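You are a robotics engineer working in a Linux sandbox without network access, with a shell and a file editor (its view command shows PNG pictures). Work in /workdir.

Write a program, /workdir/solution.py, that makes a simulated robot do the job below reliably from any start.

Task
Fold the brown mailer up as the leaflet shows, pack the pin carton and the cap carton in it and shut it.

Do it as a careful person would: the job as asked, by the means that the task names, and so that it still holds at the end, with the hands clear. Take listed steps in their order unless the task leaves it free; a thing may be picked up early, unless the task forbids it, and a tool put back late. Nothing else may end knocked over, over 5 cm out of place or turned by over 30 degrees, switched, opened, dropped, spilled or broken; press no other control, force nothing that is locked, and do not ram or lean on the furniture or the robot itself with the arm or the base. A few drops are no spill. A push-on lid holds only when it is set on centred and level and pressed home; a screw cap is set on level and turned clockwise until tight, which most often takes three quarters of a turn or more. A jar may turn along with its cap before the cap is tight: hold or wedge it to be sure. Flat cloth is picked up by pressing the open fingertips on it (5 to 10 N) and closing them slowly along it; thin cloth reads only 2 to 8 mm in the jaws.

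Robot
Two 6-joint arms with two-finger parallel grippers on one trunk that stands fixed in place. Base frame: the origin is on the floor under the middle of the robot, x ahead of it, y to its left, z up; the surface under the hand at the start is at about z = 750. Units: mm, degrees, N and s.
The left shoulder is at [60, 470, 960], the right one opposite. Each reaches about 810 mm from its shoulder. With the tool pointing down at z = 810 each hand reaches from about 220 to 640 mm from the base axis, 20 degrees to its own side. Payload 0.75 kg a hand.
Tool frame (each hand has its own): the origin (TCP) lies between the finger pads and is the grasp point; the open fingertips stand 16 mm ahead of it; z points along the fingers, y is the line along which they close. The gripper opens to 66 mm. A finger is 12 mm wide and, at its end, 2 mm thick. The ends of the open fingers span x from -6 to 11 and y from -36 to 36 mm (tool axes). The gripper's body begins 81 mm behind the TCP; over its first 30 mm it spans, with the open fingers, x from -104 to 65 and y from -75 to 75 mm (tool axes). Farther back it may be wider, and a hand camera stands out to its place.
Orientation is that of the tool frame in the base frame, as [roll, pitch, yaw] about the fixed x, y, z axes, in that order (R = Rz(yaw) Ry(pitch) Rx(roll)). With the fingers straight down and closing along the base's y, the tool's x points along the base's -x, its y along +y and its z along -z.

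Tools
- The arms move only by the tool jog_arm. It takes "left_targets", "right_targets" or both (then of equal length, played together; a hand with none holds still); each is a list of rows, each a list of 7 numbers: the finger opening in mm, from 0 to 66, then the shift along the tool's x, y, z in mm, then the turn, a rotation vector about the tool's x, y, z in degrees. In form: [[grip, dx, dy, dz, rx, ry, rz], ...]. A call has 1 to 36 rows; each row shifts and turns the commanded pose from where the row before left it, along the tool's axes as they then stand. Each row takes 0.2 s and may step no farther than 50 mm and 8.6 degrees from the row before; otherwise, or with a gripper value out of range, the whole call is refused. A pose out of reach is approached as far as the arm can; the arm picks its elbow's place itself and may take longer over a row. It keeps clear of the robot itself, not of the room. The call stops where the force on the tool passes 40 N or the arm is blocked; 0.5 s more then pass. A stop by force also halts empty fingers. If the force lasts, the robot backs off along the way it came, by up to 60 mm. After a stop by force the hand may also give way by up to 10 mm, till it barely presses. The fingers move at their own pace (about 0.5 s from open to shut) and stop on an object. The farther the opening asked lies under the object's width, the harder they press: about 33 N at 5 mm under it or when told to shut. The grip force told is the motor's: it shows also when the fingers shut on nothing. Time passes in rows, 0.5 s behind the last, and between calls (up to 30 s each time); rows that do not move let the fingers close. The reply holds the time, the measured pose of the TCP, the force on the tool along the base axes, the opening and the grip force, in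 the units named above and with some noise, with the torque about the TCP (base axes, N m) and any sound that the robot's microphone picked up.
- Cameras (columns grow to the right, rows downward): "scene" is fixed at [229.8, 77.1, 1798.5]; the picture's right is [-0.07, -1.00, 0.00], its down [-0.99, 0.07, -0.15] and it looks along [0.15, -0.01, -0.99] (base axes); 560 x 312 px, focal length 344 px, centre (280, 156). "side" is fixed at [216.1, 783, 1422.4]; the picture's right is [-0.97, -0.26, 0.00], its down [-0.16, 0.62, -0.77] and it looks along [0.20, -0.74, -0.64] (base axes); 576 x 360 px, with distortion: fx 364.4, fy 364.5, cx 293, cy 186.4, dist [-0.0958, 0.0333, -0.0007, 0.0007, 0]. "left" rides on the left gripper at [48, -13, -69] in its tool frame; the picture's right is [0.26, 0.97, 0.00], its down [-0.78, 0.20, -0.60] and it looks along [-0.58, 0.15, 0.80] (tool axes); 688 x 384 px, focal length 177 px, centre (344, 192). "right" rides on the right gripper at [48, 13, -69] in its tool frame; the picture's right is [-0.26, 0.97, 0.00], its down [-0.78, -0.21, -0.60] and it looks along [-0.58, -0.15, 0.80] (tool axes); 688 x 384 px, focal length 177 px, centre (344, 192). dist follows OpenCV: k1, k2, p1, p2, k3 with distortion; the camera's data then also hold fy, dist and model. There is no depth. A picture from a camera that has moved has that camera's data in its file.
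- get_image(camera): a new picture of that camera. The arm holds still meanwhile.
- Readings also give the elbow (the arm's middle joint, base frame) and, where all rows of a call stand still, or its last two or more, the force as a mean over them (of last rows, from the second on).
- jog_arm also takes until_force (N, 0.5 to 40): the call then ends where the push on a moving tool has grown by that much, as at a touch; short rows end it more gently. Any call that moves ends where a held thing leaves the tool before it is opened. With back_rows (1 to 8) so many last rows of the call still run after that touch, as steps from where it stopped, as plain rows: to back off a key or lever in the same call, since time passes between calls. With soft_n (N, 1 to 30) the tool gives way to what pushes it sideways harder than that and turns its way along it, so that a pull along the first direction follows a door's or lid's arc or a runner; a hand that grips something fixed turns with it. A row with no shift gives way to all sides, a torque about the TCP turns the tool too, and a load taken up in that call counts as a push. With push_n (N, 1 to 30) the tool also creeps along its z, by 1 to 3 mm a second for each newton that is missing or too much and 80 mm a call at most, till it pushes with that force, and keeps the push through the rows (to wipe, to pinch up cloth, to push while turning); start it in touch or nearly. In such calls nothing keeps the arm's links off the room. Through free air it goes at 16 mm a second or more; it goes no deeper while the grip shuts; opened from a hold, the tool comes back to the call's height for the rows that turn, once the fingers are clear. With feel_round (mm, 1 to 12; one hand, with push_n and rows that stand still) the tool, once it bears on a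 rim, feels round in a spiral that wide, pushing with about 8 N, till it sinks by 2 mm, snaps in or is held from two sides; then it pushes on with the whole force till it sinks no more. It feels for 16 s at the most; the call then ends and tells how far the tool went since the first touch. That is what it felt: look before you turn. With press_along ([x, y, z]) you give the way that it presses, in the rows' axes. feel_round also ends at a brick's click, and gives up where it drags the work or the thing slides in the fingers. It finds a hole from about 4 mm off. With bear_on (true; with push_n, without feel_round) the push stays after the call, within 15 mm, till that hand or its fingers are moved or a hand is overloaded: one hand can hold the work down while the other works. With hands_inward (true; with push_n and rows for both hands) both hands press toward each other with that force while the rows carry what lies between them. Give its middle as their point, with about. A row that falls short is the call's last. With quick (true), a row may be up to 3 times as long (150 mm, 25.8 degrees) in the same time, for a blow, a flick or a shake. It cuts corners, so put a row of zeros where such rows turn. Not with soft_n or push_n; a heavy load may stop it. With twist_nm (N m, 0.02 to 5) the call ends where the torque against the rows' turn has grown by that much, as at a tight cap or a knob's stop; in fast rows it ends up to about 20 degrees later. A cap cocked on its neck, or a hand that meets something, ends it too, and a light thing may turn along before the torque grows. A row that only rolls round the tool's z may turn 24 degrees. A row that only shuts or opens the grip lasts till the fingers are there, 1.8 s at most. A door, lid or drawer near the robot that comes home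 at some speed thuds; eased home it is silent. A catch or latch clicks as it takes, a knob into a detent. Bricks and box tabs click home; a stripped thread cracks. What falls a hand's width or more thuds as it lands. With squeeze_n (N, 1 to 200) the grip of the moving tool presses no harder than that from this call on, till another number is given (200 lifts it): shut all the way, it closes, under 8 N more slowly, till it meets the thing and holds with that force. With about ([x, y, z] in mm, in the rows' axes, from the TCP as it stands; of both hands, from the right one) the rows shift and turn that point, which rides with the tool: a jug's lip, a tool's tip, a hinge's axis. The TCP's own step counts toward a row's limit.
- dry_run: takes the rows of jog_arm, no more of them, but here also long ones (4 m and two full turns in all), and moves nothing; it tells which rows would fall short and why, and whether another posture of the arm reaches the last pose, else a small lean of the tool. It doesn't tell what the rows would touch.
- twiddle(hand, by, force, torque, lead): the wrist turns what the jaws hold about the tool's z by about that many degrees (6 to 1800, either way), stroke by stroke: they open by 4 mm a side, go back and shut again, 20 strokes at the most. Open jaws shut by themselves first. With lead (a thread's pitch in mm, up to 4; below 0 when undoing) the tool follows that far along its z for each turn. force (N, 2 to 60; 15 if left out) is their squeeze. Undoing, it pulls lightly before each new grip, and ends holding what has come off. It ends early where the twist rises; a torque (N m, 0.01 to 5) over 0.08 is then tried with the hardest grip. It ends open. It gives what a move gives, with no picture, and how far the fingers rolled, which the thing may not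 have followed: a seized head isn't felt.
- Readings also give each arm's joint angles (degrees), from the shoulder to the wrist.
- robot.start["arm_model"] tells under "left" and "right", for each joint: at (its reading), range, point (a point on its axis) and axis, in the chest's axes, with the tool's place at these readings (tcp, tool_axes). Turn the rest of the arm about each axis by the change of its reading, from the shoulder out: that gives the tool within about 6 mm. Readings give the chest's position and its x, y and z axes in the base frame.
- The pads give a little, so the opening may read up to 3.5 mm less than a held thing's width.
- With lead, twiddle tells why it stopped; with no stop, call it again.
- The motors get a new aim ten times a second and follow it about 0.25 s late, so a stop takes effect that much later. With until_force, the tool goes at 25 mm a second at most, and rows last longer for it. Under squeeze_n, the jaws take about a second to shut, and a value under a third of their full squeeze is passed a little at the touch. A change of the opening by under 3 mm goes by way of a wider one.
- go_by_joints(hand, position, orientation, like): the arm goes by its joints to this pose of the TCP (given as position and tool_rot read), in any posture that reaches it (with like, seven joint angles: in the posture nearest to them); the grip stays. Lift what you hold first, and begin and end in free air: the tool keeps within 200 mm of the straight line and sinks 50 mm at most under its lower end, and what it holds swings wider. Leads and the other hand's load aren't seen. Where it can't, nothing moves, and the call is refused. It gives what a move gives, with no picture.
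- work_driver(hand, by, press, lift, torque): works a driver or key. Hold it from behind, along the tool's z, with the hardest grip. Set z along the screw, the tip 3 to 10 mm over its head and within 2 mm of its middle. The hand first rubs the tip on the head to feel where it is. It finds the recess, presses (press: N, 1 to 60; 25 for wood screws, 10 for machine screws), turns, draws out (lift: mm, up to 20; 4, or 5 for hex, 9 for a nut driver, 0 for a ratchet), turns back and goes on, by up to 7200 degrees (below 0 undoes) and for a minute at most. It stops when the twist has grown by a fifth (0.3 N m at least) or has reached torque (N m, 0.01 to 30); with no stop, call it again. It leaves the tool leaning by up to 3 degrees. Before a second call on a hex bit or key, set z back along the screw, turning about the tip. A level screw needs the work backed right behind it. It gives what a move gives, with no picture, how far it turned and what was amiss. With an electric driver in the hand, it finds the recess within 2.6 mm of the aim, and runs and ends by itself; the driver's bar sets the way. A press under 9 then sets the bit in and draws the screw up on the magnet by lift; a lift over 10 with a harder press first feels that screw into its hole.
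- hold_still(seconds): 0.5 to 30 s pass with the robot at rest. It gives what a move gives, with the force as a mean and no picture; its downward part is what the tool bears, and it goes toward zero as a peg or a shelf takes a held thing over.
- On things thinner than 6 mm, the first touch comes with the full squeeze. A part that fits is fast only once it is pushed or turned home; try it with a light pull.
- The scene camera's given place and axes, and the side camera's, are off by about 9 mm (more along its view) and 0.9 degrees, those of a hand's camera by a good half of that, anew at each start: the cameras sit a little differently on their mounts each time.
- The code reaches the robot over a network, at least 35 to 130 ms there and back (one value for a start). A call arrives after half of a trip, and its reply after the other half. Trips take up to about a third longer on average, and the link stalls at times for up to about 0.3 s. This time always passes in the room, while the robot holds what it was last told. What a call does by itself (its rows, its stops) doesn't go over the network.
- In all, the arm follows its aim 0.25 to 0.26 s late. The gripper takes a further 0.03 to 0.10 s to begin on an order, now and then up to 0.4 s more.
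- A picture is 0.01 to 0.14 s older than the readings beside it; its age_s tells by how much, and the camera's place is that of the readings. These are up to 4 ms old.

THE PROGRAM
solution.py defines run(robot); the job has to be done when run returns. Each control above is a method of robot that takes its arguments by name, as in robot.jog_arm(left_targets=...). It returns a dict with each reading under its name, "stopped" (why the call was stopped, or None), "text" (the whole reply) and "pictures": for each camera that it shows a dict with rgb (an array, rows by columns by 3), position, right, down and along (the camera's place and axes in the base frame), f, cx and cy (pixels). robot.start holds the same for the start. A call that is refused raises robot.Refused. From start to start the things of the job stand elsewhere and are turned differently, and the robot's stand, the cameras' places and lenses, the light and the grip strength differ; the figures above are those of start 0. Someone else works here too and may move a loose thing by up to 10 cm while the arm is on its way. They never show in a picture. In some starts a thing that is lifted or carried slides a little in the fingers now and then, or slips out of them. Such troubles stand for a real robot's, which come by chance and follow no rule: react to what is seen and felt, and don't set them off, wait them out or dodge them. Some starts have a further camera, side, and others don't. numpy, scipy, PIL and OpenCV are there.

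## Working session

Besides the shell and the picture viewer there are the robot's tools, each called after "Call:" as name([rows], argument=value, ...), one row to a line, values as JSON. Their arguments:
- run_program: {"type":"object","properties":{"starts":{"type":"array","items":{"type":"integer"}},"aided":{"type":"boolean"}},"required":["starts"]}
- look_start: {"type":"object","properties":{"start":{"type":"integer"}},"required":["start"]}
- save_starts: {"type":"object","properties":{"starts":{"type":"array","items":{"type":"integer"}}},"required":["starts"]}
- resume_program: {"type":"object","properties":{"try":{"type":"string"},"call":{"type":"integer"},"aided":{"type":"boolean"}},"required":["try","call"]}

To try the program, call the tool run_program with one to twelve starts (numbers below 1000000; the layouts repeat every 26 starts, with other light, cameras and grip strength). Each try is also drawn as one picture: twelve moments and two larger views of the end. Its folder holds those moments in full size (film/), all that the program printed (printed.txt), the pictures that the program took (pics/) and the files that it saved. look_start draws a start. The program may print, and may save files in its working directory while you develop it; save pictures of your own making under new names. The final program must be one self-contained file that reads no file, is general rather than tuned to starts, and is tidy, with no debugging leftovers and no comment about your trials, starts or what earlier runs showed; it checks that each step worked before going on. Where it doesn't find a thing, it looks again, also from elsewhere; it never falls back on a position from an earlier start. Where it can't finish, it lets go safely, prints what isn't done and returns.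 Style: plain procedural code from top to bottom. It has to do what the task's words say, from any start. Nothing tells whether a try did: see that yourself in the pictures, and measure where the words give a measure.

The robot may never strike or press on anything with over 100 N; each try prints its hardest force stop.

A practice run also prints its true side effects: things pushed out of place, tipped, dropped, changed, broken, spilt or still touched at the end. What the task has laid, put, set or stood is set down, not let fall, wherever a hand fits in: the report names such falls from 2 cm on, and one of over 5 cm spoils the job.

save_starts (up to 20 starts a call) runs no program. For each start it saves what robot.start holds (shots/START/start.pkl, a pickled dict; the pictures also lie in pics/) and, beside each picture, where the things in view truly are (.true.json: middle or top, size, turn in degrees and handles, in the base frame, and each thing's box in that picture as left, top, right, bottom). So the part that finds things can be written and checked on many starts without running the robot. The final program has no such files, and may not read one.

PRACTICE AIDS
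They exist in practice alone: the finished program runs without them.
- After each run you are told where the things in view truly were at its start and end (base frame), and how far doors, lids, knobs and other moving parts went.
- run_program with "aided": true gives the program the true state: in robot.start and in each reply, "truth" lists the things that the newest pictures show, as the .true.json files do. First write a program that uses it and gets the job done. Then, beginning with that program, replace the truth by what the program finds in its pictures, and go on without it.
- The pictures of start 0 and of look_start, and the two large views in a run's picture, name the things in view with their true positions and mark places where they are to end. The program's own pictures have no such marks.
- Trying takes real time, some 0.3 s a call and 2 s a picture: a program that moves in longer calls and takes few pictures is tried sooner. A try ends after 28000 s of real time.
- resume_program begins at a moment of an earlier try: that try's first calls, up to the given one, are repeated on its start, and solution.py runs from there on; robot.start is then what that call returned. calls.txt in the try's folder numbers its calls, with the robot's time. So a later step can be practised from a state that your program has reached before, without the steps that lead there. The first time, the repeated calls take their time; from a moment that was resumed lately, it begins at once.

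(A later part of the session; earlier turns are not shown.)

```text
truly, parts that move: brown mailer right back ear turns from 90 (shut) to 0 (open) degrees: 0 at the start, -37 to 144.1 on the way, 89.5 at the end; brown mailer left front ear turns from 90 (shut) to 0 (open) degrees: -0 at the start, -12.6 to 146.1 on the way, 89.4 at the end; brown mailer right lid wing turns from 90 (shut) to 0 (open) degrees: 0 at the start, -11.4 to 154.7 on the way, 91.2 at the end; brown mailer left outer wall turns from 90 (shut) to 0 (open) degrees: -0 at the start, -0.1 to 90.4 on the way, 89.5 at the end; brown mailer left wall top turns from 90 (shut) to 0 (open) degrees: -0 at the start, -0 to 99.2 on the way, 92.2 at the end; brown mailer left inner wall turns from 90 (shut) to 0 (open) degrees: -0 at the start, -0 to 112.5 on the way, 87.1 at the end; brown mailer right outer wall turns from 90 (shut) to 0 (open) degrees: -0 at the start, -1.4 to 90.4 on the way, 89.5 at the end; brown mailer right wall top turns from 90 (shut) to 0 (open) degrees: -0 at the start, -0.5 to 99.3 on the way, 92.1 at the end
Trying to move the cap carton aside: the cap carton has moved
Trying to fold in the right ears: the front wall slid in the fingers that hold it
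Trying to pack the cap carton: it is not seen in the box
The mailer is folded, packed and shut.

start 522: the program ran to its end; ended at 1210 s after 489 calls; force stops 0; side effects: none; picture: runs/081_start522/film.png
truly, at the start (base frame, mm): brown mailer middle [390.0, 0.0, 751.0], turned -114.0 degrees; pin carton middle [494.0, 417.0, 758.0], turned 158.0 degrees; brown mailer inside top [394.0, -2.0, 753.0], turned -114.0 degrees; cap carton middle [373.0, -272.0, 759.0], turned 87.0 degrees; brown mailer right front ear middle [273.0, -65.0, 751.0], turned to -0.0 degrees (shut 90.0, open 0.0); brown mailer right outer wall middle [341.0, -107.0, 751.0], turned to -0.0 degrees (shut 90.0, open 0.0); brown mailer right wall top middle [328.0, -137.0, 751.0], turned to -0.0 degrees (shut 90.0, open 0.0); brown mailer right inner wall middle [315.0, -166.0, 751.0], turned to -0.0 degrees (shut 90.0, open 0.0); brown mailer front wall middle [317.0, 33.0, 751.0], turned to 0.0 degrees (shut 90.0, open 0.0); brown mailer right back ear middle [418.0, -131.0, 751.0], turned to 0.0 degrees (shut 90.0, open 0.0); brown mailer back wall middle [464.0, -34.0, 751.0], turned to -0.0 degrees (shut 90.0, open 0.0); brown mailer left front ear middle [362.0, 131.0, 751.0], turned to -0.0 degrees (shut 90.0, open 0.0); brown mailer right lid wing middle [496.0, -156.0, 751.0], turned to 0.0 degrees (shut 90.0, open 0.0); brown mailer left outer wall middle [439.0, 107.0, 751.0], turned to -0.0 degrees (shut 90.0, open 0.0); brown mailer left wall top middle [453.0, 137.0, 751.0], turned to -0.0 degrees (shut 90.0, open 0.0); brown mailer left inner wall middle [466.0, 166.0, 751.0], turned to -0.0 degrees (shut 90.0, open 0.0)
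truly, at the end (base frame, mm): brown mailer middle [394.0, -1.0, 751.0], turned -89.0 degrees; pin carton middle [391.0, 32.0, 761.0], turned 1.0 degrees; brown mailer inside top [398.0, -1.0, 753.0], turned -89.0 degrees; cap carton middle [394.0, -34.0, 762.0], turned -180.0 degrees; white plug middle [331.0, -533.0, 757.0], turned -90.0 degrees; green plug middle [295.0, -455.0, 757.0], turned -90.0 degrees; red plug middle [367.0, -455.0, 757.0], turned -90.0 degrees; blue plug middle [403.0, -535.0, 757.0], turned -90.0 degrees; black plug middle [439.0, -453.0, 757.0], turned -90.0 degrees; yellow plug middle [475.0, -535.0, 757.0], turned -90.0 degrees
truly, parts that move: brown mailer right front ear turns from 90 (shut) to 0 (open) degrees: -0 at the start, -13.8 to 147.8 on the way, 89.4 at the end; brown mailer right outer wall turns from 90 (shut) to 0 (open) degrees: -0 at the start, -1.4 to 90.4 on the way, 89.5 at the end; brown mailer right wall top turns from 90 (shut) to 0 (open) degrees: -0 at the start, -1.1 to 98.9 on the way, 92.6 at the end; brown mailer right inner wall turns from 90 (shut) to 0 (open) degrees: -0 at the start, -0.6 to 109.2 on the way, 86.7 at the end; brown mailer front wall turns from 90 (shut) to 0 (open) degrees: 0 at the start, 0 to 141.5 on the way, 85.8 at the end; brown mailer right back ear turns from 90 (shut) to 0 (open) degrees: 0 at the start, -65.2 to 144.6 on the way, 89.5 at the end; brown mailer back wall turns from 90 (shut) to 0 (open) degrees: -0 at the start, -0 to 158.4 on the way, 91.3 at the end; brown mailer left front ear turns from 90 (shut) to 0 (open) degrees: -0 at the start, -13.8 to 148.3 on the way, 89.4 at the end
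The mailer is folded, packed and shut.

start 523: the program ran to its end; ended at 101 s after 59 calls; force stops 0; side effects: none; picture: runs/081_start523/film.png
truly, at the start (base frame, mm): brown mailer middle [359.0, -51.0, 751.0], turned -94.0 degrees; pin carton middle [306.0, 294.0, 758.0], turned 57.0 degrees; brown mailer inside top [363.0, -51.0, 753.0], turned -94.0 degrees; cap carton middle [465.0, -283.0, 759.0], turned 7.0 degrees; brown mailer right inner wall middle [347.0, -234.0, 751.0], turned to -0.0 degrees (shut 90.0, open 0.0); brown mailer right wall top middle [349.0, -202.0, 751.0], turned to -0.0 degrees (shut 90.0, open 0.0); brown mailer right back ear middle [431.0, -163.0, 751.0], turned to 0.0 degrees (shut 90.0, open 0.0); brown mailer right outer wall middle [351.0, -169.0, 751.0], turned to -0.0 degrees (shut 90.0, open 0.0); brown mailer right lid wing middle [513.0, -160.0, 751.0], turned to 0.0 degrees (shut 90.0, open 0.0); brown mailer left inner wall middle [370.0, 131.0, 751.0], turned to -0.0 degrees (shut 90.0, open 0.0); brown mailer left wall top middle [368.0, 99.0, 751.0], turned to -0.0 degrees (shut 90.0, open 0.0); brown mailer right front ear middle [273.0, -153.0, 751.0], turned to -0.0 degrees (shut 90.0, open 0.0); brown mailer left outer wall middle [366.0, 67.0, 751.0], turned to -0.0 degrees (shut 90.0, open 0.0); brown mailer left front ear middle [286.0, 61.0, 751.0], turned to -0.0 degrees (shut 90.0, open 0.0); brown mailer back wall middle [440.0, -56.0, 751.0], turned to -0.0 degrees (shut 90.0, open 0.0); brown mailer left back ear middle [445.0, 51.0, 751.0], turned to 0.0 degrees (shut 90.0, open 0.0)
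truly, at the end (base frame, mm): brown mailer middle [359.0, -51.0, 751.0], turned -94.0 degrees; pin carton middle [237.0, 257.0, 758.0], turned 54.0 degrees; brown mailer inside top [363.0, -51.0, 753.0], turned -94.0 degrees; cap carton middle [465.0, -283.0, 759.0], turned 7.0 degrees; green plug middle [295.0, -555.0, 757.0], turned -90.0 degrees; red plug middle [367.0, -555.0, 757.0], turned -90.0 degrees; white plug middle [331.0, -633.0, 757.0], turned -90.0 degrees; black plug middle [439.0, -553.0, 757.0], turned -90.0 degrees; blue plug middle [403.0, -635.0, 757.0], turned -90.0 degrees; yellow plug middle [475.0, -635.0, 757.0], turned -90.0 degrees; brown mailer right inner wall middle [347.0, -234.0, 751.0], turned to -0.0 degrees (shut 90.0, open 0.0); brown mailer right wall top middle [349.0, -202.0, 751.0], turned to -0.0 degrees (shut 90.0, open 0.0); brown mailer right outer wall middle [351.0, -169.0, 751.0], turned to -0.0 degrees (shut 90.0, open 0.0); brown mailer right front ear middle [273.0, -153.0, 751.0], turned to -0.0 degrees (shut 90.0, open 0.0); brown mailer right back ear middle [431.0, -163.0, 751.0], turned to 0.0 degrees (shut 90.0, open 0.0)
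truly, parts that move: brown mailer right inner wall turns from 90 (shut) to 0 (open) degrees: -0 at the start, -0 to -0 on the way, -0 at the end; brown mailer right wall top turns from 90 (shut) to 0 (open) degrees: -0 at the start, -0 to -0 on the way, -0 at the end; brown mailer right back ear turns from 90 (shut) to 0 (open) degrees: 0 at the start, 0 to 0 on the way, 0 at the end; brown mailer right outer wall turns from 90 (shut) to 0 (open) degrees: -0 at the start, -0 to -0 on the way, -0 at the end; brown mailer right lid wing turns from 90 (shut) to 0 (open) degrees: 0 at the start, 0 to 0 on the way, 0 at the end; brown mailer left inner wall turns from 90 (shut) to 0 (open) degrees: -0 at the start, -0 to -0 on the way, -0 at the end; brown mailer left wall top turns from 90 (shut) to 0 (open) degrees: -0 at the start, -0 to -0 on the way, -0 at the end; brown mailer right front ear turns from 90 (shut) to 0 (open) degrees: -0 at the start, -0 to -0 on the way, -0 at the end
Trying to move the pin carton aside: the pin carton has moved
Trying to move the pin carton aside: the pin carton lies out of reach
Trying to move the pin carton aside: the pin carton lies out of reach
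Trying to move the pin carton aside: the pin carton lies out of reach
Trying to move the pin carton aside: the pin carton lies out of reach
Trying to move the pin carton aside: the pin carton lies out of reach
Not done: move the pin carton aside; move the cap carton aside; raise the back wall; raise the front wall; fold in the right ears; fold in the left ears; roll the left side wall over; roll the right side wall over; pack the pin carton; pack the cap carton; fold the tuck flap and the left wing; fold the right wing; shut the lid
```

```bash
cd /workdir; cat src/a_core*; 
```

```text
import re

import numpy as np
import cv2
from scipy.ndimage import map_coordinates
from scipy.optimize import least_squares
from scipy.spatial.transform import Rotation

# ---------------------------------------------------------------- the arms

TABLE = 750.0
UPPER_ARM, FOREARM, HAND = 305.9, 300.0, 199.8
SIDE = {'left': 1, 'right': -1}
OTHER = {'left': 'right', 'right': 'left'}
GIVE = np.array([1.2, 0.22, 0.23, 4.0, 1.2, 4.0])           # degrees a joint yields per N m
GRIPPER = np.array([(x, side * y, z) for x, y, z in ((-25, 60, -50), (28, 60, -50), (-20, 76, -72), (22, 76, -72), (65, 22, -72),
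                                                     (-110, 22, -93)) for side in (1, -1)], float)
HOME = np.array([378.0, 0.0, 0.0])                          # x, y and yaw at which both arms reach all of the box
UP = np.array([0.0, 0.0, 1.0])
STATE = {}


class Trouble(Exception):
    """A step did not work."""


def turn(vector):
    return Rotation.from_rotvec(np.array(vector, float), degrees=True).as_matrix()


def turn_of(matrix):
    return Rotation.from_matrix(matrix).as_rotvec(degrees=True)


def heading(degrees):
    return np.array([np.cos(np.radians(degrees)), np.sin(np.radians(degrees)), 0.0])


def shoulder(hand):
    return np.array([60.0, 470.0 * SIDE[hand], 960.0])


def forward(hand, q):
    """TCP pose at the joint angles q, with a point on each joint's axis and the axis itself."""
    waist = turn([0, 0, q[0]])
    elbow = shoulder(hand) + UPPER_ARM * (waist @ turn([0, q[1] + 11.31 - 90, 0]))[:, 0]
    fore = waist @ turn([0, q[1] + q[2] - 90, 0])
    wrist = elbow + FOREARM * fore[:, 0]
    rolled = fore @ turn([q[3], 0, 0])
    end = rolled @ turn([0, q[4], 0]) @ turn([q[5], 0, 0])
    points = np.array([shoulder(hand), shoulder(hand), elbow, wrist, wrist, wrist])
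    axes = np.array([UP, waist[:, 1], waist[:, 1], fore[:, 0], rolled[:, 1], end[:, 0]])
    return wrist + HAND * end[:, 0], np.stack([-end[:, 2], end[:, 1], end[:, 0]], 1), points, axes


def inverse(hand, position, rotation):
    """Joint angles for a TCP pose, elbow up and wrist bent down."""
    wrist = position - HAND * rotation[:, 2] - shoulder(hand)
    reach = min(np.linalg.norm(wrist), UPPER_ARM + FOREARM - 0.01)
    rise = np.degrees(np.arctan2(wrist[2], np.hypot(wrist[0], wrist[1])))
    upper = rise + np.degrees(np.arccos((UPPER_ARM ** 2 + reach ** 2 - FOREARM ** 2) / (2 * UPPER_ARM * reach)))
    lower = rise - np.degrees(np.arccos((FOREARM ** 2 + reach ** 2 - UPPER_ARM ** 2) / (2 * FOREARM * reach)))
    waist = np.degrees(np.arctan2(wrist[1], wrist[0]))
    m = (turn([0, 0, waist]) @ turn([0, -lower, 0])).T @ np.stack([rotation[:, 2], rotation[:, 1], -rotation[:, 0]], 1)
    bends = np.degrees([np.arctan2(m[1, 0], -m[2, 0]), np.arccos(np.clip(m[0, 0], -1, 1)), np.arctan2(m[0, 1], m[0, 2])])
    return np.array([waist, 90 - 11.31 - upper, upper + 11.31 - lower, *bends])


def slack(hand, q):
    """How far each joint sags from its aim under the arm's weight, and how far it trails when moving, in degrees."""
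    position, _, points, axes = forward(hand, q)
    elbow, wrist = points[2], points[3]
    weights = [(7.8, (points[0] + elbow) / 2), (7.4, (elbow + wrist) / 2), (7.8, (wrist + position) / 2 - 15 * axes[5])]
    at_shoulder, at_elbow = (sum(weight * np.cross(UP, centre - points[joint]) @ axes[joint] / 1000
                                 for weight, centre in weights[joint - 1:]) for joint in (1, 2))
    return (np.array([0, 0.171 * at_shoulder, 0.15 * at_elbow, 0, 0.05, 0]),
            np.array([0.25, 0.1 * at_shoulder, 0.15 * at_elbow, 0.12, 0.12, 0.3]))


def comfortable(q):
    return q[1] < 68 and 22 < q[2] < 172 and abs(q[3]) < 168 and 10 < q[4] < 120 and abs(q[5]) < 168


def within_reach(hand, point, rotation):
    """Whether a fingertip pose of the base frame is easy on the joints and keeps the gripper clear of the robot's own stand."""
    q = inverse(hand, point - rotation @ fingertip(0, 0), rotation)
    position, axes = forward(hand, q - STATE[hand]['offsets'])[:2]
    corners = position + GRIPPER @ axes.T
    return (comfortable(q) and q[2] > 36 and 17 < q[4] < 112 and abs(q[5]) < 155
            and np.linalg.norm(np.maximum(corners[:, ::2] - (180, 865), 0), axis=1).min() > 25)


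def read_pose(hand):
    reply = STATE['reply']
    return np.array(reply[hand + '_position']), Rotation.from_euler('xyz', reply[hand + '_tool_rot'], degrees=True).as_matrix()


def true_joints(hand):
    return inverse(hand, *read_pose(hand)) + STATE[hand]['offsets']


def to_base(point, box=None):
    x, y, yaw = STATE['box'] if box is None else box
    return np.array([x, y, TABLE]) + turn([0, 0, yaw]) @ np.array(point, float)


def to_box(point):
    x, y, yaw = STATE['box']
    return turn([0, 0, -yaw]) @ (np.array(point, float) - [x, y, TABLE])


def box_axes():
    return turn([0, 0, STATE['box'][2]])


def tilted(towards, lean, camera=180):
    """Tool orientation in the mailer's axes: camera towards one heading, then the body leaning towards another."""
    x = heading(camera)
    return turn(lean * heading(towards + 90)) @ np.stack([x, np.cross(x, UP), -UP], 1)


def own(hand, towards, lean, camera):
    """A tool orientation given for the left hand, mirrored for the right one."""
    return tilted(SIDE[hand] * towards, lean, SIDE[hand] * camera)


def fingertip(finger, grip):
    """The end of one finger (finger is +1 or -1 along the tool's y), or the point between both (0), in tool axes."""
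    return np.array([3.0, finger * (grip / 2 + 1), 16.0])


def where(hand, finger=0):
    """Where a fingertip is now, in the mailer's frame."""
    position, rotation = forward(hand, true_joints(hand))[:2]
    return to_box(position + rotation @ fingertip(finger, STATE['reply'][hand + '_grip_width']))


def opening(hand):
    return STATE['reply'][hand + '_grip_width']


def send(control, **arguments):
    try:
        reply = STATE['reply'] = getattr(STATE['robot'], control)(**arguments)
    except STATE['robot'].Refused as refusal:
        raise Trouble('%s was refused: %s' % (control, refusal))
    if 'heard: click' in reply['text']:
        STATE['locked'].add(STATE['locking'])
    return reply


def require(condition, complaint):
    if not condition:
        raise Trouble(complaint)


def aim_again(hand, aim):
    """Set a hand's commanded pose outright; after a stop the robot has put it wherever the hand was."""
    q = inverse(hand, *aim)
    flip = -SIDE[hand]
    return not send('go_by_joints', hand=hand, position=aim[0].tolist(),
                    orientation=Rotation.from_matrix(aim[1]).as_euler('xyz', degrees=True).tolist(),
                    like=[float(v) for v in (flip * q[0], q[1], 0, q[2], flip * q[3], q[4], flip * q[5])])['stopped']


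def take_aim():
    """Make sure of both hands' commanded poses, from which all rows count."""
    for hand in SIDE:
        require(any(aim_again(hand, STATE[hand]['aim']) for _ in range(3)), 'the %s arm is blocked' % hand)


def note_stop():
    """After a stop the robot aims at where its hands are."""
    for hand in SIDE:
        STATE[hand].update(aim=read_pose(hand), goal=forward(hand, true_joints(hand))[:2], push=np.zeros(3))


def play(paths):
    """Send one arm, or both together, through lists of (joint angles, finger opening)."""
    rows = {hand: [] for hand in paths}
    aims = [{hand: STATE[hand]['aim'] for hand in SIDE}]
    for stations in zip(*paths.values()):
        steps = {}
        for hand, (q, grip) in zip(paths, stations):
            position, rotation = forward(hand, q)[:2]
            steps[hand] = (grip, position - aims[-1][hand][0], turn_of(aims[-1][hand][1].T @ rotation))
        parts = 1 + int(max(max(np.linalg.norm(shift) / 48, np.linalg.norm(twist) / 8.4) for _, shift, twist in steps.values()))
        for _ in range(parts):
            aims.append(dict(aims[-1]))
            for hand, (grip, shift, twist) in steps.items():
                position, rotation = aims[-1][hand]
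                rows[hand].append([float(v) for v in (grip, *(rotation.T @ shift / parts), *(twist / parts))])
                aims[-1][hand] = (position + shift / parts, rotation @ turn(twist / parts))
    done = 0
    try:
        while done < len(aims) - 1:
            reply = send('jog_arm', **{hand + '_targets': rows[hand][done:done + 36] for hand in paths})
            if 'left the tool' in (reply['stopped'] or ''):
                require(not any(STATE[hand]['holds'] == 'carton' for hand in paths), 'a carton slipped out of the fingers')
                done += int(re.search(r'row (\d+)', reply['stopped']).group(1))
                tell('lost', list(paths)[0])
                require(any(all(aim_again(hand, aims[done][hand]) for hand in SIDE) for _ in range(5)), 'the arms did not go on')
            else:
                require(not reply['stopped'], reply['stopped'])
                require('out of reach' not in reply['text'], 'a pose was out of reach')
                done += 36
    except Trouble:
        note_stop()
        raise
    for hand in SIDE:
        STATE[hand]['aim'] = aims[-1][hand]
    for hand in set(SIDE) - set(paths):
        if STATE[hand]['holds'] in ('front wall', 'side wall') and lag(hand)[2] < -8:
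            STATE[hand]['goal'] = forward(hand, true_joints(hand))[:2]
            raise Trouble('the %s slid in the fingers that hold it' % STATE[hand]['holds'])


def jump(hand, point, rotation, finger=0, grip=None):
    """Go by the joints, through free air, to put a fingertip at a point of the mailer's frame."""
    arm = STATE[hand]
    grip = arm['grip'] if grip is None else grip
    rotation = box_axes() @ rotation
    position = to_base(point) - rotation @ fingertip(finger, grip)
    q = inverse(hand, position, rotation)
    DEVHOOK(hand, q, None)
    require(comfortable(q), 'the %s hand cannot reach there' % hand)
    first, last = inverse(hand, *arm['aim']), q - arm['offsets'] - slack(hand, q)[0]
    count = int(max(np.linalg.norm(position - arm['goal'][0]) / 40, np.linalg.norm(last - first) / 7.5)) + 2
    arm.update(goal=(position, rotation), grip=grip, push=np.zeros(3))
    play({hand: [(each, grip) for each in np.linspace(first, last, count + 1)[1:]]})


def way(point=None, rotation=None, grip=None, push=None):
    """A waypoint in the mailer's frame; what is left out stays as it was. push is the force to exert there."""
    return point, rotation, grip, push


def plan(hand, ways, finger=0, pace=20.0):
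    """The path that leads a fingertip through the waypoints, pace mm a row, making up for the joints' sag, friction and give."""
    arm = STATE[hand]
    position, rotation = arm['goal']
    grip, push = arm['grip'], arm['push']
    stations = []
    for point, new_rotation, new_grip, new_push in ways:
        start = position + rotation @ fingertip(finger, grip)
        shift = np.zeros(3) if point is None else to_base(point) - start
        twist = np.zeros(3) if new_rotation is None else turn_of(box_axes() @ new_rotation @ rotation.T)
        widen = 0 if new_grip is None else new_grip - grip
        more = np.zeros(3) if new_push is None else box_axes() @ np.array(new_push, float) - push
        count = int(np.ceil(max(np.linalg.norm(shift) / pace, np.linalg.norm(twist) / min(6, pace / 1.5),
                                np.linalg.norm(more) / 4, abs(widen) / (pace if finger else 30), 0.1)))
        for share in np.arange(1, count + 1) / count:
            turned = turn(share * twist) @ rotation
            tip = start + share * shift
            width = float(np.clip(grip + share * widen, 0, 66))
            stations.append((tip - turned @ fingertip(finger, width), turned, width, push + share * more, tip))
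        position, rotation, grip, push = stations[-1][:4]
    DEVHOOK(hand, stations, finger)
    before = inverse(hand, *arm['goal']) if arm['push'].any() else true_joints(hand)
    drive = np.zeros(6)
    path = []
    for position, rotation, grip, push, tip in stations:
        q = inverse(hand, position, rotation)
        require(comfortable(q), 'the %s hand cannot reach there' % hand)
        points, axes = forward(hand, q)[2:]
        drive = np.clip(drive + (q - before) / 0.12, -1, 1)
        sag, trail = slack(hand, q)
        settled = q - arm['offsets'] - sag + GIVE * (np.cross(tip - points, push) * axes).sum(1) / 1000
        path.append((settled + drive * trail, grip))
        before = q
    arm.update(goal=(position, rotation), grip=grip, push=push)
    return path + [path[-1], (settled, grip)]


def move(hand, ways, finger=0, pace=20.0):
    play({hand: plan(hand, ways, finger, pace)})


def lag(hand):
    """How far the fingertips are from where they were sent, in the mailer's axes."""
    position, rotation = STATE[hand]['goal']
    return where(hand) - to_box(position + rotation @ fingertip(0, 0))


def backwards(hand):
    return -box_axes().T @ STATE[hand]['goal'][1][:, 2]


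def pause(seconds):
    send('hold_still', seconds=seconds)


def rest(hand):
    """Take a hand up and out to its own side, where it hides nothing."""
    point = np.array([300.0, 520 * SIDE[hand], TABLE + 230])
    if np.linalg.norm(to_base(where(hand)) - point) > 50:
        jump(hand, to_box(point), box_axes().T @ tilted(0, 0))


def release(hand):
    """Open the fingers a little and draw them back along their own line."""
    STATE[hand]['holds'] = None
    tip, back = where(hand), backwards(hand)
    move(hand, [way(tip, push=np.zeros(3)), way(grip=min(66, opening(hand) + 26)), way(), way(tip + 75 * back), way(tip + 130 * back)])


def wake(robot):
    STATE.clear()
    STATE.update(robot=robot, reply=robot.start, box=np.zeros(3), angles={}, locking=None, locked=set())
    for hand in SIDE:
        picture = robot.start['pictures'][hand]
        position, rotation = read_pose(hand)
        axes = np.stack([picture['right'], picture['down'], picture['along']], 1)
        STATE[hand] = dict(offsets=np.zeros(6), mount=np.zeros(6), aim=(position, rotation), goal=(position, rotation), grip=66.0,
                           push=np.zeros(3), holds=None,
                           camera=(rotation.T @ (np.array(picture['position']) - position), rotation.T @ axes))
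```

```bash
cd /workdir; cat src/d_pack* src/f_main*; ls src; cat mk.sh; cat src/z_dev*; cat tools/final.py
```

```text
# ---------------------------------------------------------------- the cartons

CARTONS = {'left': ('pin carton', 'blue', (80.0, 54.0, 17.0)), 'right': ('cap carton', 'orange', (66.0, 46.0, 18.0))}
SWEPT = ((230, 520, 265), (340, 410, 360), (200, 555, 215), (200, 650, 135))        # x from, x to and |y| of where the work passes low


def find_carton(view, hand, near, span, cell, yaws, lift=0.0):
    """Search a picture for a carton's top, a coloured frame round a white label; gives (x, y, yaw) and a score."""
    _, colour, (length, width, height) = CARTONS[hand]
    half, reach = int(56 / cell), (np.array(span) / cell).astype(int)
    flat = plan_view(view, view[colour], height + lift, cell, near, half + reach)
    flat = cv2.morphologyEx(flat, cv2.MORPH_TOPHAT, cv2.getStructuringElement(cv2.MORPH_ELLIPSE, (int(27 / cell) | 1,) * 2))
    x, y = np.mgrid[-half:half + 1, -half:half + 1] * cell
    blur = max(cell, 0.6 * np.linalg.norm(camera_of(view, [*near[:2], 0])[1]) / view['lens'][0])
    best = (-1.0, None)
    for yaw in yaws:
        along, across = (np.abs(x * line[0] + y * line[1]) for line in (heading(yaw), heading(yaw + 90)))
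        top, label = (np.clip(0.5 + np.minimum(share * length / 2 - along, share * width / 2 - across) / blur / 2.5, 0, 1)
                      for share in (1.0, 0.78))
        frame = (top - label - (top - label).mean()).astype(np.float32)
        power = cv2.matchTemplate(flat ** 2, np.ones_like(frame), cv2.TM_CCORR)
        scores = cv2.matchTemplate(flat, frame, cv2.TM_CCORR) / np.sqrt((power + 0.002 * frame.size) * (frame ** 2).sum())
        row, column = np.unravel_index(np.argmax(scores), scores.shape)
        if scores[row, column] > best[0]:
            best = (scores[row, column], np.array([near[0] + cell * (row - reach[0]), near[1] + cell * (column - reach[1]), yaw]))
    return best[1], best[0]


def seek_carton(hand):
    """Where a carton lies on the table, seen from above or else by a hand's camera."""
    for camera in ('scene', hand, OTHER[hand]):
        if camera in SIDE:
            jump(camera, to_box((400, 270 * SIDE[camera], TABLE + 280)), box_axes().T @ own(camera, 90, 0, 90), grip=66)
        place, score = find_carton(take(camera), hand, (440, 0), (240, 590), 3.0, range(0, 180, 6)); tell('seek %s %.2f' % (f0(place), score))
        if camera in SIDE:
            rest(camera)
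        if score > (0.55 if camera in SIDE else 0.42):
            return place
    raise Trouble('the %s is not to be seen' % CARTONS[hand][0])


def sight_carton(hand, near):
    """A close look with the hand's own camera at a carton on the table."""
    view = take(hand)
    place = find_carton(view, hand, near, (120, 120), 3.0, near[2] + np.arange(-90, 90, 6))[0]
    place, score = find_carton(view, hand, place, (7, 7), 1.0, place[2] + np.arange(-6, 7, 1.5)); tell('sight %s %.2f' % (f0(place - near), score))
    require(score > 0.5, 'the %s is not under the hand' % CARTONS[hand][0])
    return place


def grasp_axes(yaw, tilt):
    """Fingers closing across a carton whose length lies along yaw; the camera is at that end and the body leans away from it."""
    return turn([0, 0, yaw]) @ turn([0, -tilt, 0]) @ tilted(0, 0, 0)


def over(place, height, tilt, grip=None):
    """The waypoint of a hand that grasps a carton at place = (x, y, yaw) of the base frame."""
    return way(to_box((*place[:2], TABLE + height)), box_axes().T @ grasp_axes(place[2], tilt), grip)


def clear_of_box(point, rotation):
    """Whether the gripper, its fingertips at a point of the base frame, keeps off the box and its upright lid."""
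    outline = np.vstack([GRIPPER, (GRIPPER + np.roll(GRIPPER, 2, 0)) / 2, [(-110, 0, -138), (3, 36, 16), (3, -36, 16)]])
    a, b, z = np.array([to_box(point + rotation @ (each - fingertip(0, 0))) for each in outline]).T
    walls = (np.abs(a) < 58) & (np.abs(b) < 95) & (z < 68)
    lid = (np.abs(a - 52) < 28) & (np.abs(b) < 140) & (z < 225)
    return angle('back wall') < 30 or not (walls | lid).any()


def graspable(hand, place, tilt):
    poses = [(np.array([*place[:2], TABLE + height]), grasp_axes(place[2], tilt)) for height in (5, 80)]
    return all(within_reach(hand, *pose) and clear_of_box(*pose) for pose in poses)


def easy_yaw(hand, place):
    """Of the two ways round to grasp a carton, the one from which the wrist can turn it into the box."""
    x, y = place[:2] - shoulder(hand)[:2]
    bearing = np.degrees(np.arctan2(y, x))
    return bearing + SIDE[hand] * ((SIDE[hand] * (place[2] - bearing) - 30) % 180 + 30)


def holding(hand):
    return abs(opening(hand) - CARTONS[hand][2][1]) < 6


def pick(hand, place, tilt):
    """Grasp the carton that lies at place and lift it a little."""
    jump(hand, *over(place, 85, tilt)[:2], grip=66)
    for height, slip in ((30, 20), (6, 8)):
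        seen = sight_carton(hand, place)
        require(np.linalg.norm(seen - place) < slip, 'the %s has moved' % CARTONS[hand][0])
        place = seen
        move(hand, [over(place, height, tilt)], pace=0.4 * height + 4)
    require(lag(hand)[2] < 6, 'a finger came down on the %s' % CARTONS[hand][0])
    move(hand, [way(grip=CARTONS[hand][2][1] - 6), way(), way(), way()], pace=10); tell('grasp', hand)
    require(holding(hand), 'the %s is not in the fingers' % CARTONS[hand][0])
    STATE[hand]['holds'] = 'carton'
    move(hand, [over(place, 21, tilt)], pace=8); tell('lift', hand)
    return place


def in_the_way(hand, place, margin):
    length, width, _ = CARTONS[hand][2]
    for along, across in np.mgrid[-0.5:0.6:0.5, -0.5:0.6:0.5].reshape(2, -1).T:
        x, y, _ = to_base((along * length, across * width, 0), place)
        spot = tuple(float(v) for v in to_box((x, y, TABLE))[:2])
        if (any(near - margin < x < far + margin and abs(y) < wide + margin for near, far, wide in SWEPT)
                or any(cv2.pointPolygonTest(np.array(each, np.float32), spot, True) > -margin for each in OUTLINES.values())):
            return True
    return False


def park(hand, place):
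    """Carry a carton, low over the table, to where it is out of the hands' way and lies well for packing.

    The table may end on the left, and cables lie on the right, so it goes little farther out than it was."""
    side = SIDE[hand]
    widest = np.clip(place[1] + 25, 268, 390) if hand == 'left' else 345
    spots = [np.array([x, side * y, side * yaw]) 
             for x in range(470, 590, 15) for y in np.arange(widest, 245, -15) for yaw in (40, 15, 90)]
    spots.sort(key=lambda spot: np.linalg.norm(spot[:2] - place[:2]) + 3 * max(0, spot[0] - 500))
    for spot in [each for each in spots if graspable(hand, each, 12) and not in_the_way(hand, each, 9)][:6]:
        for tilt in (12, -12, 0, 24, -24, 34, -34):
            for swivel in (spot[2] - place[2] + 90) % 180 - np.array([90, 270, -90]):
                for yaw in (place[2], place[2] + 180):
                    route = np.linspace([*place[:2], yaw], [*spot[:2], yaw + swivel], 13)
                    if abs(swivel) < 140 and all(graspable(hand, each, tilt) for each in route):
                        pick(hand, route[0], tilt)
                        move(hand, [over(each, 21, tilt) for each in route[3::3]], pace=14)
                        require(holding(hand), 'the %s slipped out of the fingers' % CARTONS[hand][0])
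                        move(hand, [over(route[-1], 5.5, tilt)], pace=4); tell('parked', hand)
                        STATE[hand]['holds'] = None
                        move(hand, [way(grip=66), way(), way(), over(route[-1], 85, tilt)], pace=15)
                        rest(hand)
                        return
    raise Trouble('the %s lies out of reach' % CARTONS[hand][0])


def clear_carton(hand):
    """See that a carton lies out of the way of the folding."""
    locate()
    place = seek_carton(hand)
    if in_the_way(hand, place, 3):
        park(hand, place)
        require(not in_the_way(hand, seek_carton(hand), -5), 'it does not lie where it was put')


def packed(view):
    """The cartons that lie in the box, with their places in the mailer's frame.

    Brown card round any white label looks a little like the orange frame, so a second find at one spot must be a clear one."""
    found = {}
    for hand, (_, _, size) in CARTONS.items():
        place, score = find_carton(view, hand, STATE['box'], (45, 75), 1.5, STATE['box'][2] + np.arange(-90, 90, 6), CARD)
        label = plan_view(view, (view['brown'] < 0.45) * view['clear'], CARD + size[2], 2.0, place, (6, 6)).mean()
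        point = to_box((*place[:2], TABLE)); tell('packed %s %.2f %.2f' % (f0(point), score, label))
        taken = any(np.linalg.norm(point - each) < 40 for each in found.values())
        if score > (0.5 if taken else 0.35) and label > 0.6 and abs(point[0]) < 30 and abs(point[1]) < 60:
            found[hand] = point
    return found


def look_inside(hand):
    jump(hand, (-45, 130 * SIDE[hand], 170), own(hand, 120, 38, 110), grip=66)
    return take(hand)


def stow(hand, place, lift):
    """Carry the carton held at place over the side wall and set it down on its half of the floor, or lift mm higher.

    In the box the hand leans inwards, to keep its outer finger off the wall."""
    side, width = SIDE[hand], CARTONS[hand][2][1]
    b = side * (57 - width / 2)

    def leaning(degrees):
        return turn([side * degrees, 0, 0]) @ grasp_axes(0, 12)

    beside = [*to_base((np.clip(where(hand)[0], 10, 130), side * 295, 0))[:2], STATE['box'][2]]
    move(hand, [over(each, 24, 12) for each in np.linspace(place, beside, 5)[1:]] + [way((10, side * 190, 24))], pace=16)
    check_place()
    move(hand, [way((0, side * 160, 80), leaning(0)), way((0, b + side, 80))], pace=20); tell('above', hand)
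    require(holding(hand), 'the %s slipped out of the fingers' % CARTONS[hand][0])
    tip = where(hand)
    place, score = find_carton(take(hand), hand, to_base(tip), (30, 8), 1.5, STATE['box'][2] + np.arange(-9, 10, 3), tip[2] - 6)
    a = 1 + (np.clip(tip[0] - to_box((*place[:2], TABLE))[0], -22, 16) if score > 0.4 else 0); tell('held %.1f %.2f' % (a, score))
    move(hand, [way((a, b + side, 30 + lift), leaning(4)), way((a, b, 16 + lift), leaning(5)), way((a, b, 9.5 + lift))], pace=6); tell('down', hand)
    require(lag(hand)[2] < 9, 'the %s caught on something' % CARTONS[hand][0])
    STATE[hand]['holds'] = None
    move(hand, [way(None, leaning(8), width + 4), way(), way()], pace=6); tell('open', hand)
    move(hand, [way((a, b, 34 + lift))], pace=6)
    move(hand, [way((-5, b + side * 3, 90), leaning(0)), way((-30, side * 150, 130))], pace=20); tell('out', hand)


def pack(hand):
    """Put this hand's carton into the box, unless it lies there already."""
    for each in SIDE:
        free_hand(each)
    locate()
    if np.abs((STATE['box'] - HOME) / (20, 20, 7)).max() > 1:
        clamp_front_wall('left' if STATE['box'][1] > 0 else 'right', 88)
        for each in SIDE:
            free_hand(each)
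    locate(hand)
    inside = packed(look_inside(hand))
    if hand not in inside:
        rest(hand)
        for _ in range(2):
            place = seek_carton(hand)
            place[2] = easy_yaw(hand, place)
            if graspable(hand, place, 12):
                break
            park(hand, place)
        stow(hand, pick(hand, place, 12), 18 * any(SIDE[hand] * other[1] > -16 for other in inside.values()))
        locate(hand)
        require(hand in packed(look_inside(hand)), 'it is not seen in the box')
    rest(hand)

# ---------------------------------------------------------------- the job

def back_off():
    """Set down or let go of whatever the hands hold, and take them away; the one that holds the box down goes last."""
    for hand in sorted(SIDE, key=lambda each: STATE[each]['push'][2], reverse=True):
        try:
            if STATE[hand]['holds'] == 'carton' and holding(hand):
                tip = where(hand)
                if abs(tip[1]) < 170 and tip[2] > 30:
                    move(hand, [way((tip[0], tip[1], 85)), way((0, 190 * SIDE[hand], 85))])
                move(hand, [way((*where(hand)[:2], 6))], pace=8)
            if where(hand)[2] < 190:
                release(hand)
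                move(hand, [way(where(hand) + (0, 40 * SIDE[hand], 40))])
        except Trouble as trouble:
            print('The %s hand could not draw back: %s' % (hand, trouble))
        STATE[hand]['holds'] = None
    try:
        for hand in SIDE:
            rest(hand)
        take_aim()
    except Trouble as trouble:
        print('The hands could not go to rest: %s' % trouble)


def attempt(title, step, *arguments):
    """Try a step a few times; each step begins by looking at how things stand and ends by checking its result."""
    for _ in range(6):
        try:
            step(*arguments)
            return True
        except Trouble as trouble:
            print('Trying to %s: %s' % (title, trouble)); tell()
            back_off()
    return False


def find_blank():
    calibrate()
    STATE['first x'] = STATE['box'][0]


STEPS = [('find the blank', find_blank),
         ('move the pin carton aside', clear_carton, 'left'),
         ('move the cap carton aside', clear_carton, 'right'),
         ('raise the back wall', raise_back_wall),
         ('raise the front wall', raise_front_wall),
         ('fold in the right ears', fold_ears, 'right'),
         ('fold in the left ears', fold_ears, 'left'),
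         ('roll the left side wall over', roll_side_wall, 'left'),
         ('roll the right side wall over', roll_side_wall, 'right'),
         ('pack the pin carton', pack, 'left'),
         ('pack the cap carton', pack, 'right'),
         ('fold the tuck flap and the left wing', fold_flaps, 'left'),
         ('fold the right wing', fold_flaps, 'right'),
         ('shut the lid', shut_lid)]


def run(robot):
    wake(robot)
    for number, step in enumerate(STEPS):
        if not attempt(*step):
            print('Not done: ' + '; '.join(each[0] for each in STEPS[number:]))
            return
    back_off()
    print('The mailer is folded, packed and shut.')
a_core.py
b_see.py
c_fold.py
d_pack.py
e_shut.py
f_main.py
z_dev.py
#!/bin/bash
cat /workdir/src/[a-y]_*.py /workdir/src/z_dev.py - > /workdir/solution.py; python3 -m py_compile /workdir/solution.py

# ================= development only
import pickle, glob
np.set_printoptions(suppress=True, precision=1, linewidth=150)
import builtins
say = builtins.print
def logprint(*a):
    with open('log.txt', 'a') as f: say(*a, file=f)
DEV = dict(n=0, log=[], truth={})
class Proxy:
    def __init__(s, r): s.r = r; s.start = r.start; s.Refused = r.Refused
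    def __getattr__(s, k):
        def call(**kw):
            r = getattr(s.r, k)(**kw); DEV['n'] += 1
            DEV['truth'] = {t['name']: t for t in r.get('truth', [])} or DEV['truth']
            if k == 'get_image':
                pickle.dump((r, {a: b for a, b in STATE.items() if a not in ('robot', 'reply')}), open('p%d_%s.pkl' % (DEV['n'], kw['camera']), 'wb'))
            else:
                snd = [l[:200] for l in r['text'].split('\n') if any(w in l.lower() for w in ('sound', 'heard', 'short', 'reach', 'clear of'))]
                if snd: print('   #', DEV['n'], *snd)
                DEV['log'].append((DEV['n'], k, {h: dict(STATE[h]) for h in SIDE}, {a: b for a, b in r.items() if a not in ('pictures', 'text')}))
            return r
        return call
SH = {'left':'L','right':'R','front':'f','back':'b','outer':'out','inner':'in','wall':'','ear':'e','top':'top','lid':'lid','wing':'w','tuck':'tuck','flap':''}
def f0(v, n=0): return '(' + ' '.join('%.*f' % (n, x) for x in v) + ')'
def parts():
    o = []; s = ''
    for n, t in DEV['truth'].items():
        if 'now' in t and abs(t['now']) > 1 and not any(w in n for w in DEV.get('hide', ())): o.append(''.join(SH[w] for w in n.split()[2:]) + '=%d' % round(t['now']))
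        elif n == 'brown mailer':
            q = to_box(t['centre']); s = '[%d %d %d y%d%s] ' % (round(q[0]), round(q[1]), round(q[2]), round(t['yaw'] + 90 - STATE['box'][2]), ' t%d' % t['tilt'] if t['tilt'] > 1 else '')
    return s + ' '.join(sorted(o))
def felt(hand): return box_axes().T @ np.array(STATE['reply'][hand + '_ft_force'])
def tell(tag='', h=None, finger=0):
    s = '%d %s' % (DEV['n'], tag)
    if h:
        p, R = STATE[h]['goal']; g = to_box(p + R @ fingertip(finger, STATE[h]['grip'])); w = where(h, finger)
        s += ' %s%s e%s F%s' % (h[0], f0(w), f0(w - g, 1), f0(felt(h)))
        if STATE[h]['grip'] < STATE['reply'][h + '_grip_width'] - 1: s += ' g%.1f' % STATE['reply'][h + '_grip_width']
    print(s, parts())
def ang(n): return DEV['truth'].get('brown mailer '+n,{}).get('now',-999)
def pic(c, tag=''):
    STATE['robot'].get_image(camera=c); tell('pic ' + c + ' ' + tag)
def mark(name):
    pickle.dump(({a: b for a, b in STATE.items() if a not in ('robot', 'reply')}, DEV['n']), open('mark_%s.pkl' % name, 'wb')); print('== mark', name, 'call', DEV['n'])
def rundir(run):
    r = str(run).split('.'); return glob.glob('/workdir/runs/%03d_' % int(r[0]) + ('start' + r[1] if r[1:] else '*'))[0]
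def resume(robot, run, name):
    st, DEV['n'] = pickle.load(open(rundir(run) + '/mark_%s.pkl' % name, 'rb'))
    STATE.update(st); STATE.update(robot=Proxy(robot), reply=robot.start); DEV['truth'] = {t['name']: t for t in robot.start.get('truth', [])}
def begin(robot):
    wake(Proxy(robot)); DEV['truth'] = {t['name']: t for t in robot.start.get('truth', [])}
def run(robot):
    globals()['print'] = logprint
    try: trial(robot)
    except Trouble as e: say('TROUBLE', e); tell()
    finally: pickle.dump(DEV['log'], open('log.pkl', 'wb'))
def dry(hand, point, R, grip, finger):
    R = box_axes() @ R; p = to_base(point) - R @ fingertip(finger, grip); p0, R0 = read_pose(hand)
    r = STATE['robot'].r.dry_run(**{hand + '_targets': [[float(grip), *map(float, R0.T @ (p - p0)), *map(float, turn_of(R0.T @ R))]]})
    return r['text']
def retruth(off=(2,0)):
    t = DEV['truth']['brown mailer']; STATE['box'] = np.array([t['centre'][0]+off[0], t['centre'][1]+off[1], t['yaw']+90.])
def DEVHOOK(*a): pass
def resume_pic(robot, run, n):
    st = pickle.load(open(glob.glob(rundir(run) + '/p%d_*.pkl' % n)[0], 'rb'))[1]; DEV['n'] = n
    STATE.update(st); STATE.update(robot=Proxy(robot), reply=robot.start); DEV['truth'] = {t['name']: t for t in robot.start.get('truth', [])}

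def true_carton(hand):
    t = DEV['truth'][CARTONS[hand][0]]; return to_box(t['centre'])[:2], t['yaw'] - STATE['box'][2]
def cartons(): print('  ', *['%s%s y%d t%d' % (n[:3], f0(to_box(t['centre'])), t['yaw'] - STATE['box'][2], t['tilt']) for n, t in DEV['truth'].items() if 'carton' in n])

def report(views, share):
    s = 'LOC %s %s sh%.2f' % ('+'.join(v['name'][0] for v in views), f0(STATE['box'], 1), share)
    s += ' {' + ' '.join(''.join(SH[w] for w in n.split()) + '=%d' % round(a) for n, a in sorted(STATE['angles'].items()) if abs(a) > 2 and (len(views) > 1 or n.split()[0] not in SIDE)) + '}'
    tell(s)
def chain(robot, first=0, last=99, tries=4):
    import time
    t0 = time.time()
    for k, (title, step, *args) in enumerate(STEPS[first:last], first):
        n = 0
        for n in range(tries):
            try: step(*args); break
            except Trouble as e: print('!! %s: %s' % (title, e)); tell(); DEV.setdefault('fails', []).append('%d:%s' % (k, str(e)[:50])); back_off()
        else:
            print('GAVE UP', k, title); break
        mark('s%d' % k)
    else:
        if last >= len(STEPS): back_off()
    say('SUMMARY step', k, 't', STATE['reply']['t'], 'real', int(time.time() - t0), DEV.get('fails', ''), parts())
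import glob, re, ast
s = ''.join(open(f).read() for f in sorted(glob.glob('/workdir/src/[a-y]_*.py')))
out = []
for line in s.split('\n'):
    if re.match(r'\s*(tell|DEVHOOK|report)\(', line):
        continue
    out.append(re.sub(r'; tell\(.*$', '', line).rstrip())
head = '''"""Fold the brown mailer, pack the pin carton and the cap carton in it and shut it.

The mailer is followed in the pictures with a model of its panels. While one hand holds it down, the other folds:
back and front walls, ears, side walls, and after the packing the lid's flaps and the lid. Card springs back, so each
fold is bent well past its angle and held there for a while. Units are mm, degrees, N and s.
"""
'''
s = head + '\n'.join(out)
ast.parse(s)
for word in ('tell(', 'DEV', 'f0(', 'report(', 'truth', 'open(', ';  '):
    assert word not in s, word
open('/workdir/solution.py', 'w').write(s)
print(len(out), 'lines; longest', max(map(len, out)), [i + 7 for i, l in enumerate(out) if len(l) > 136])
```

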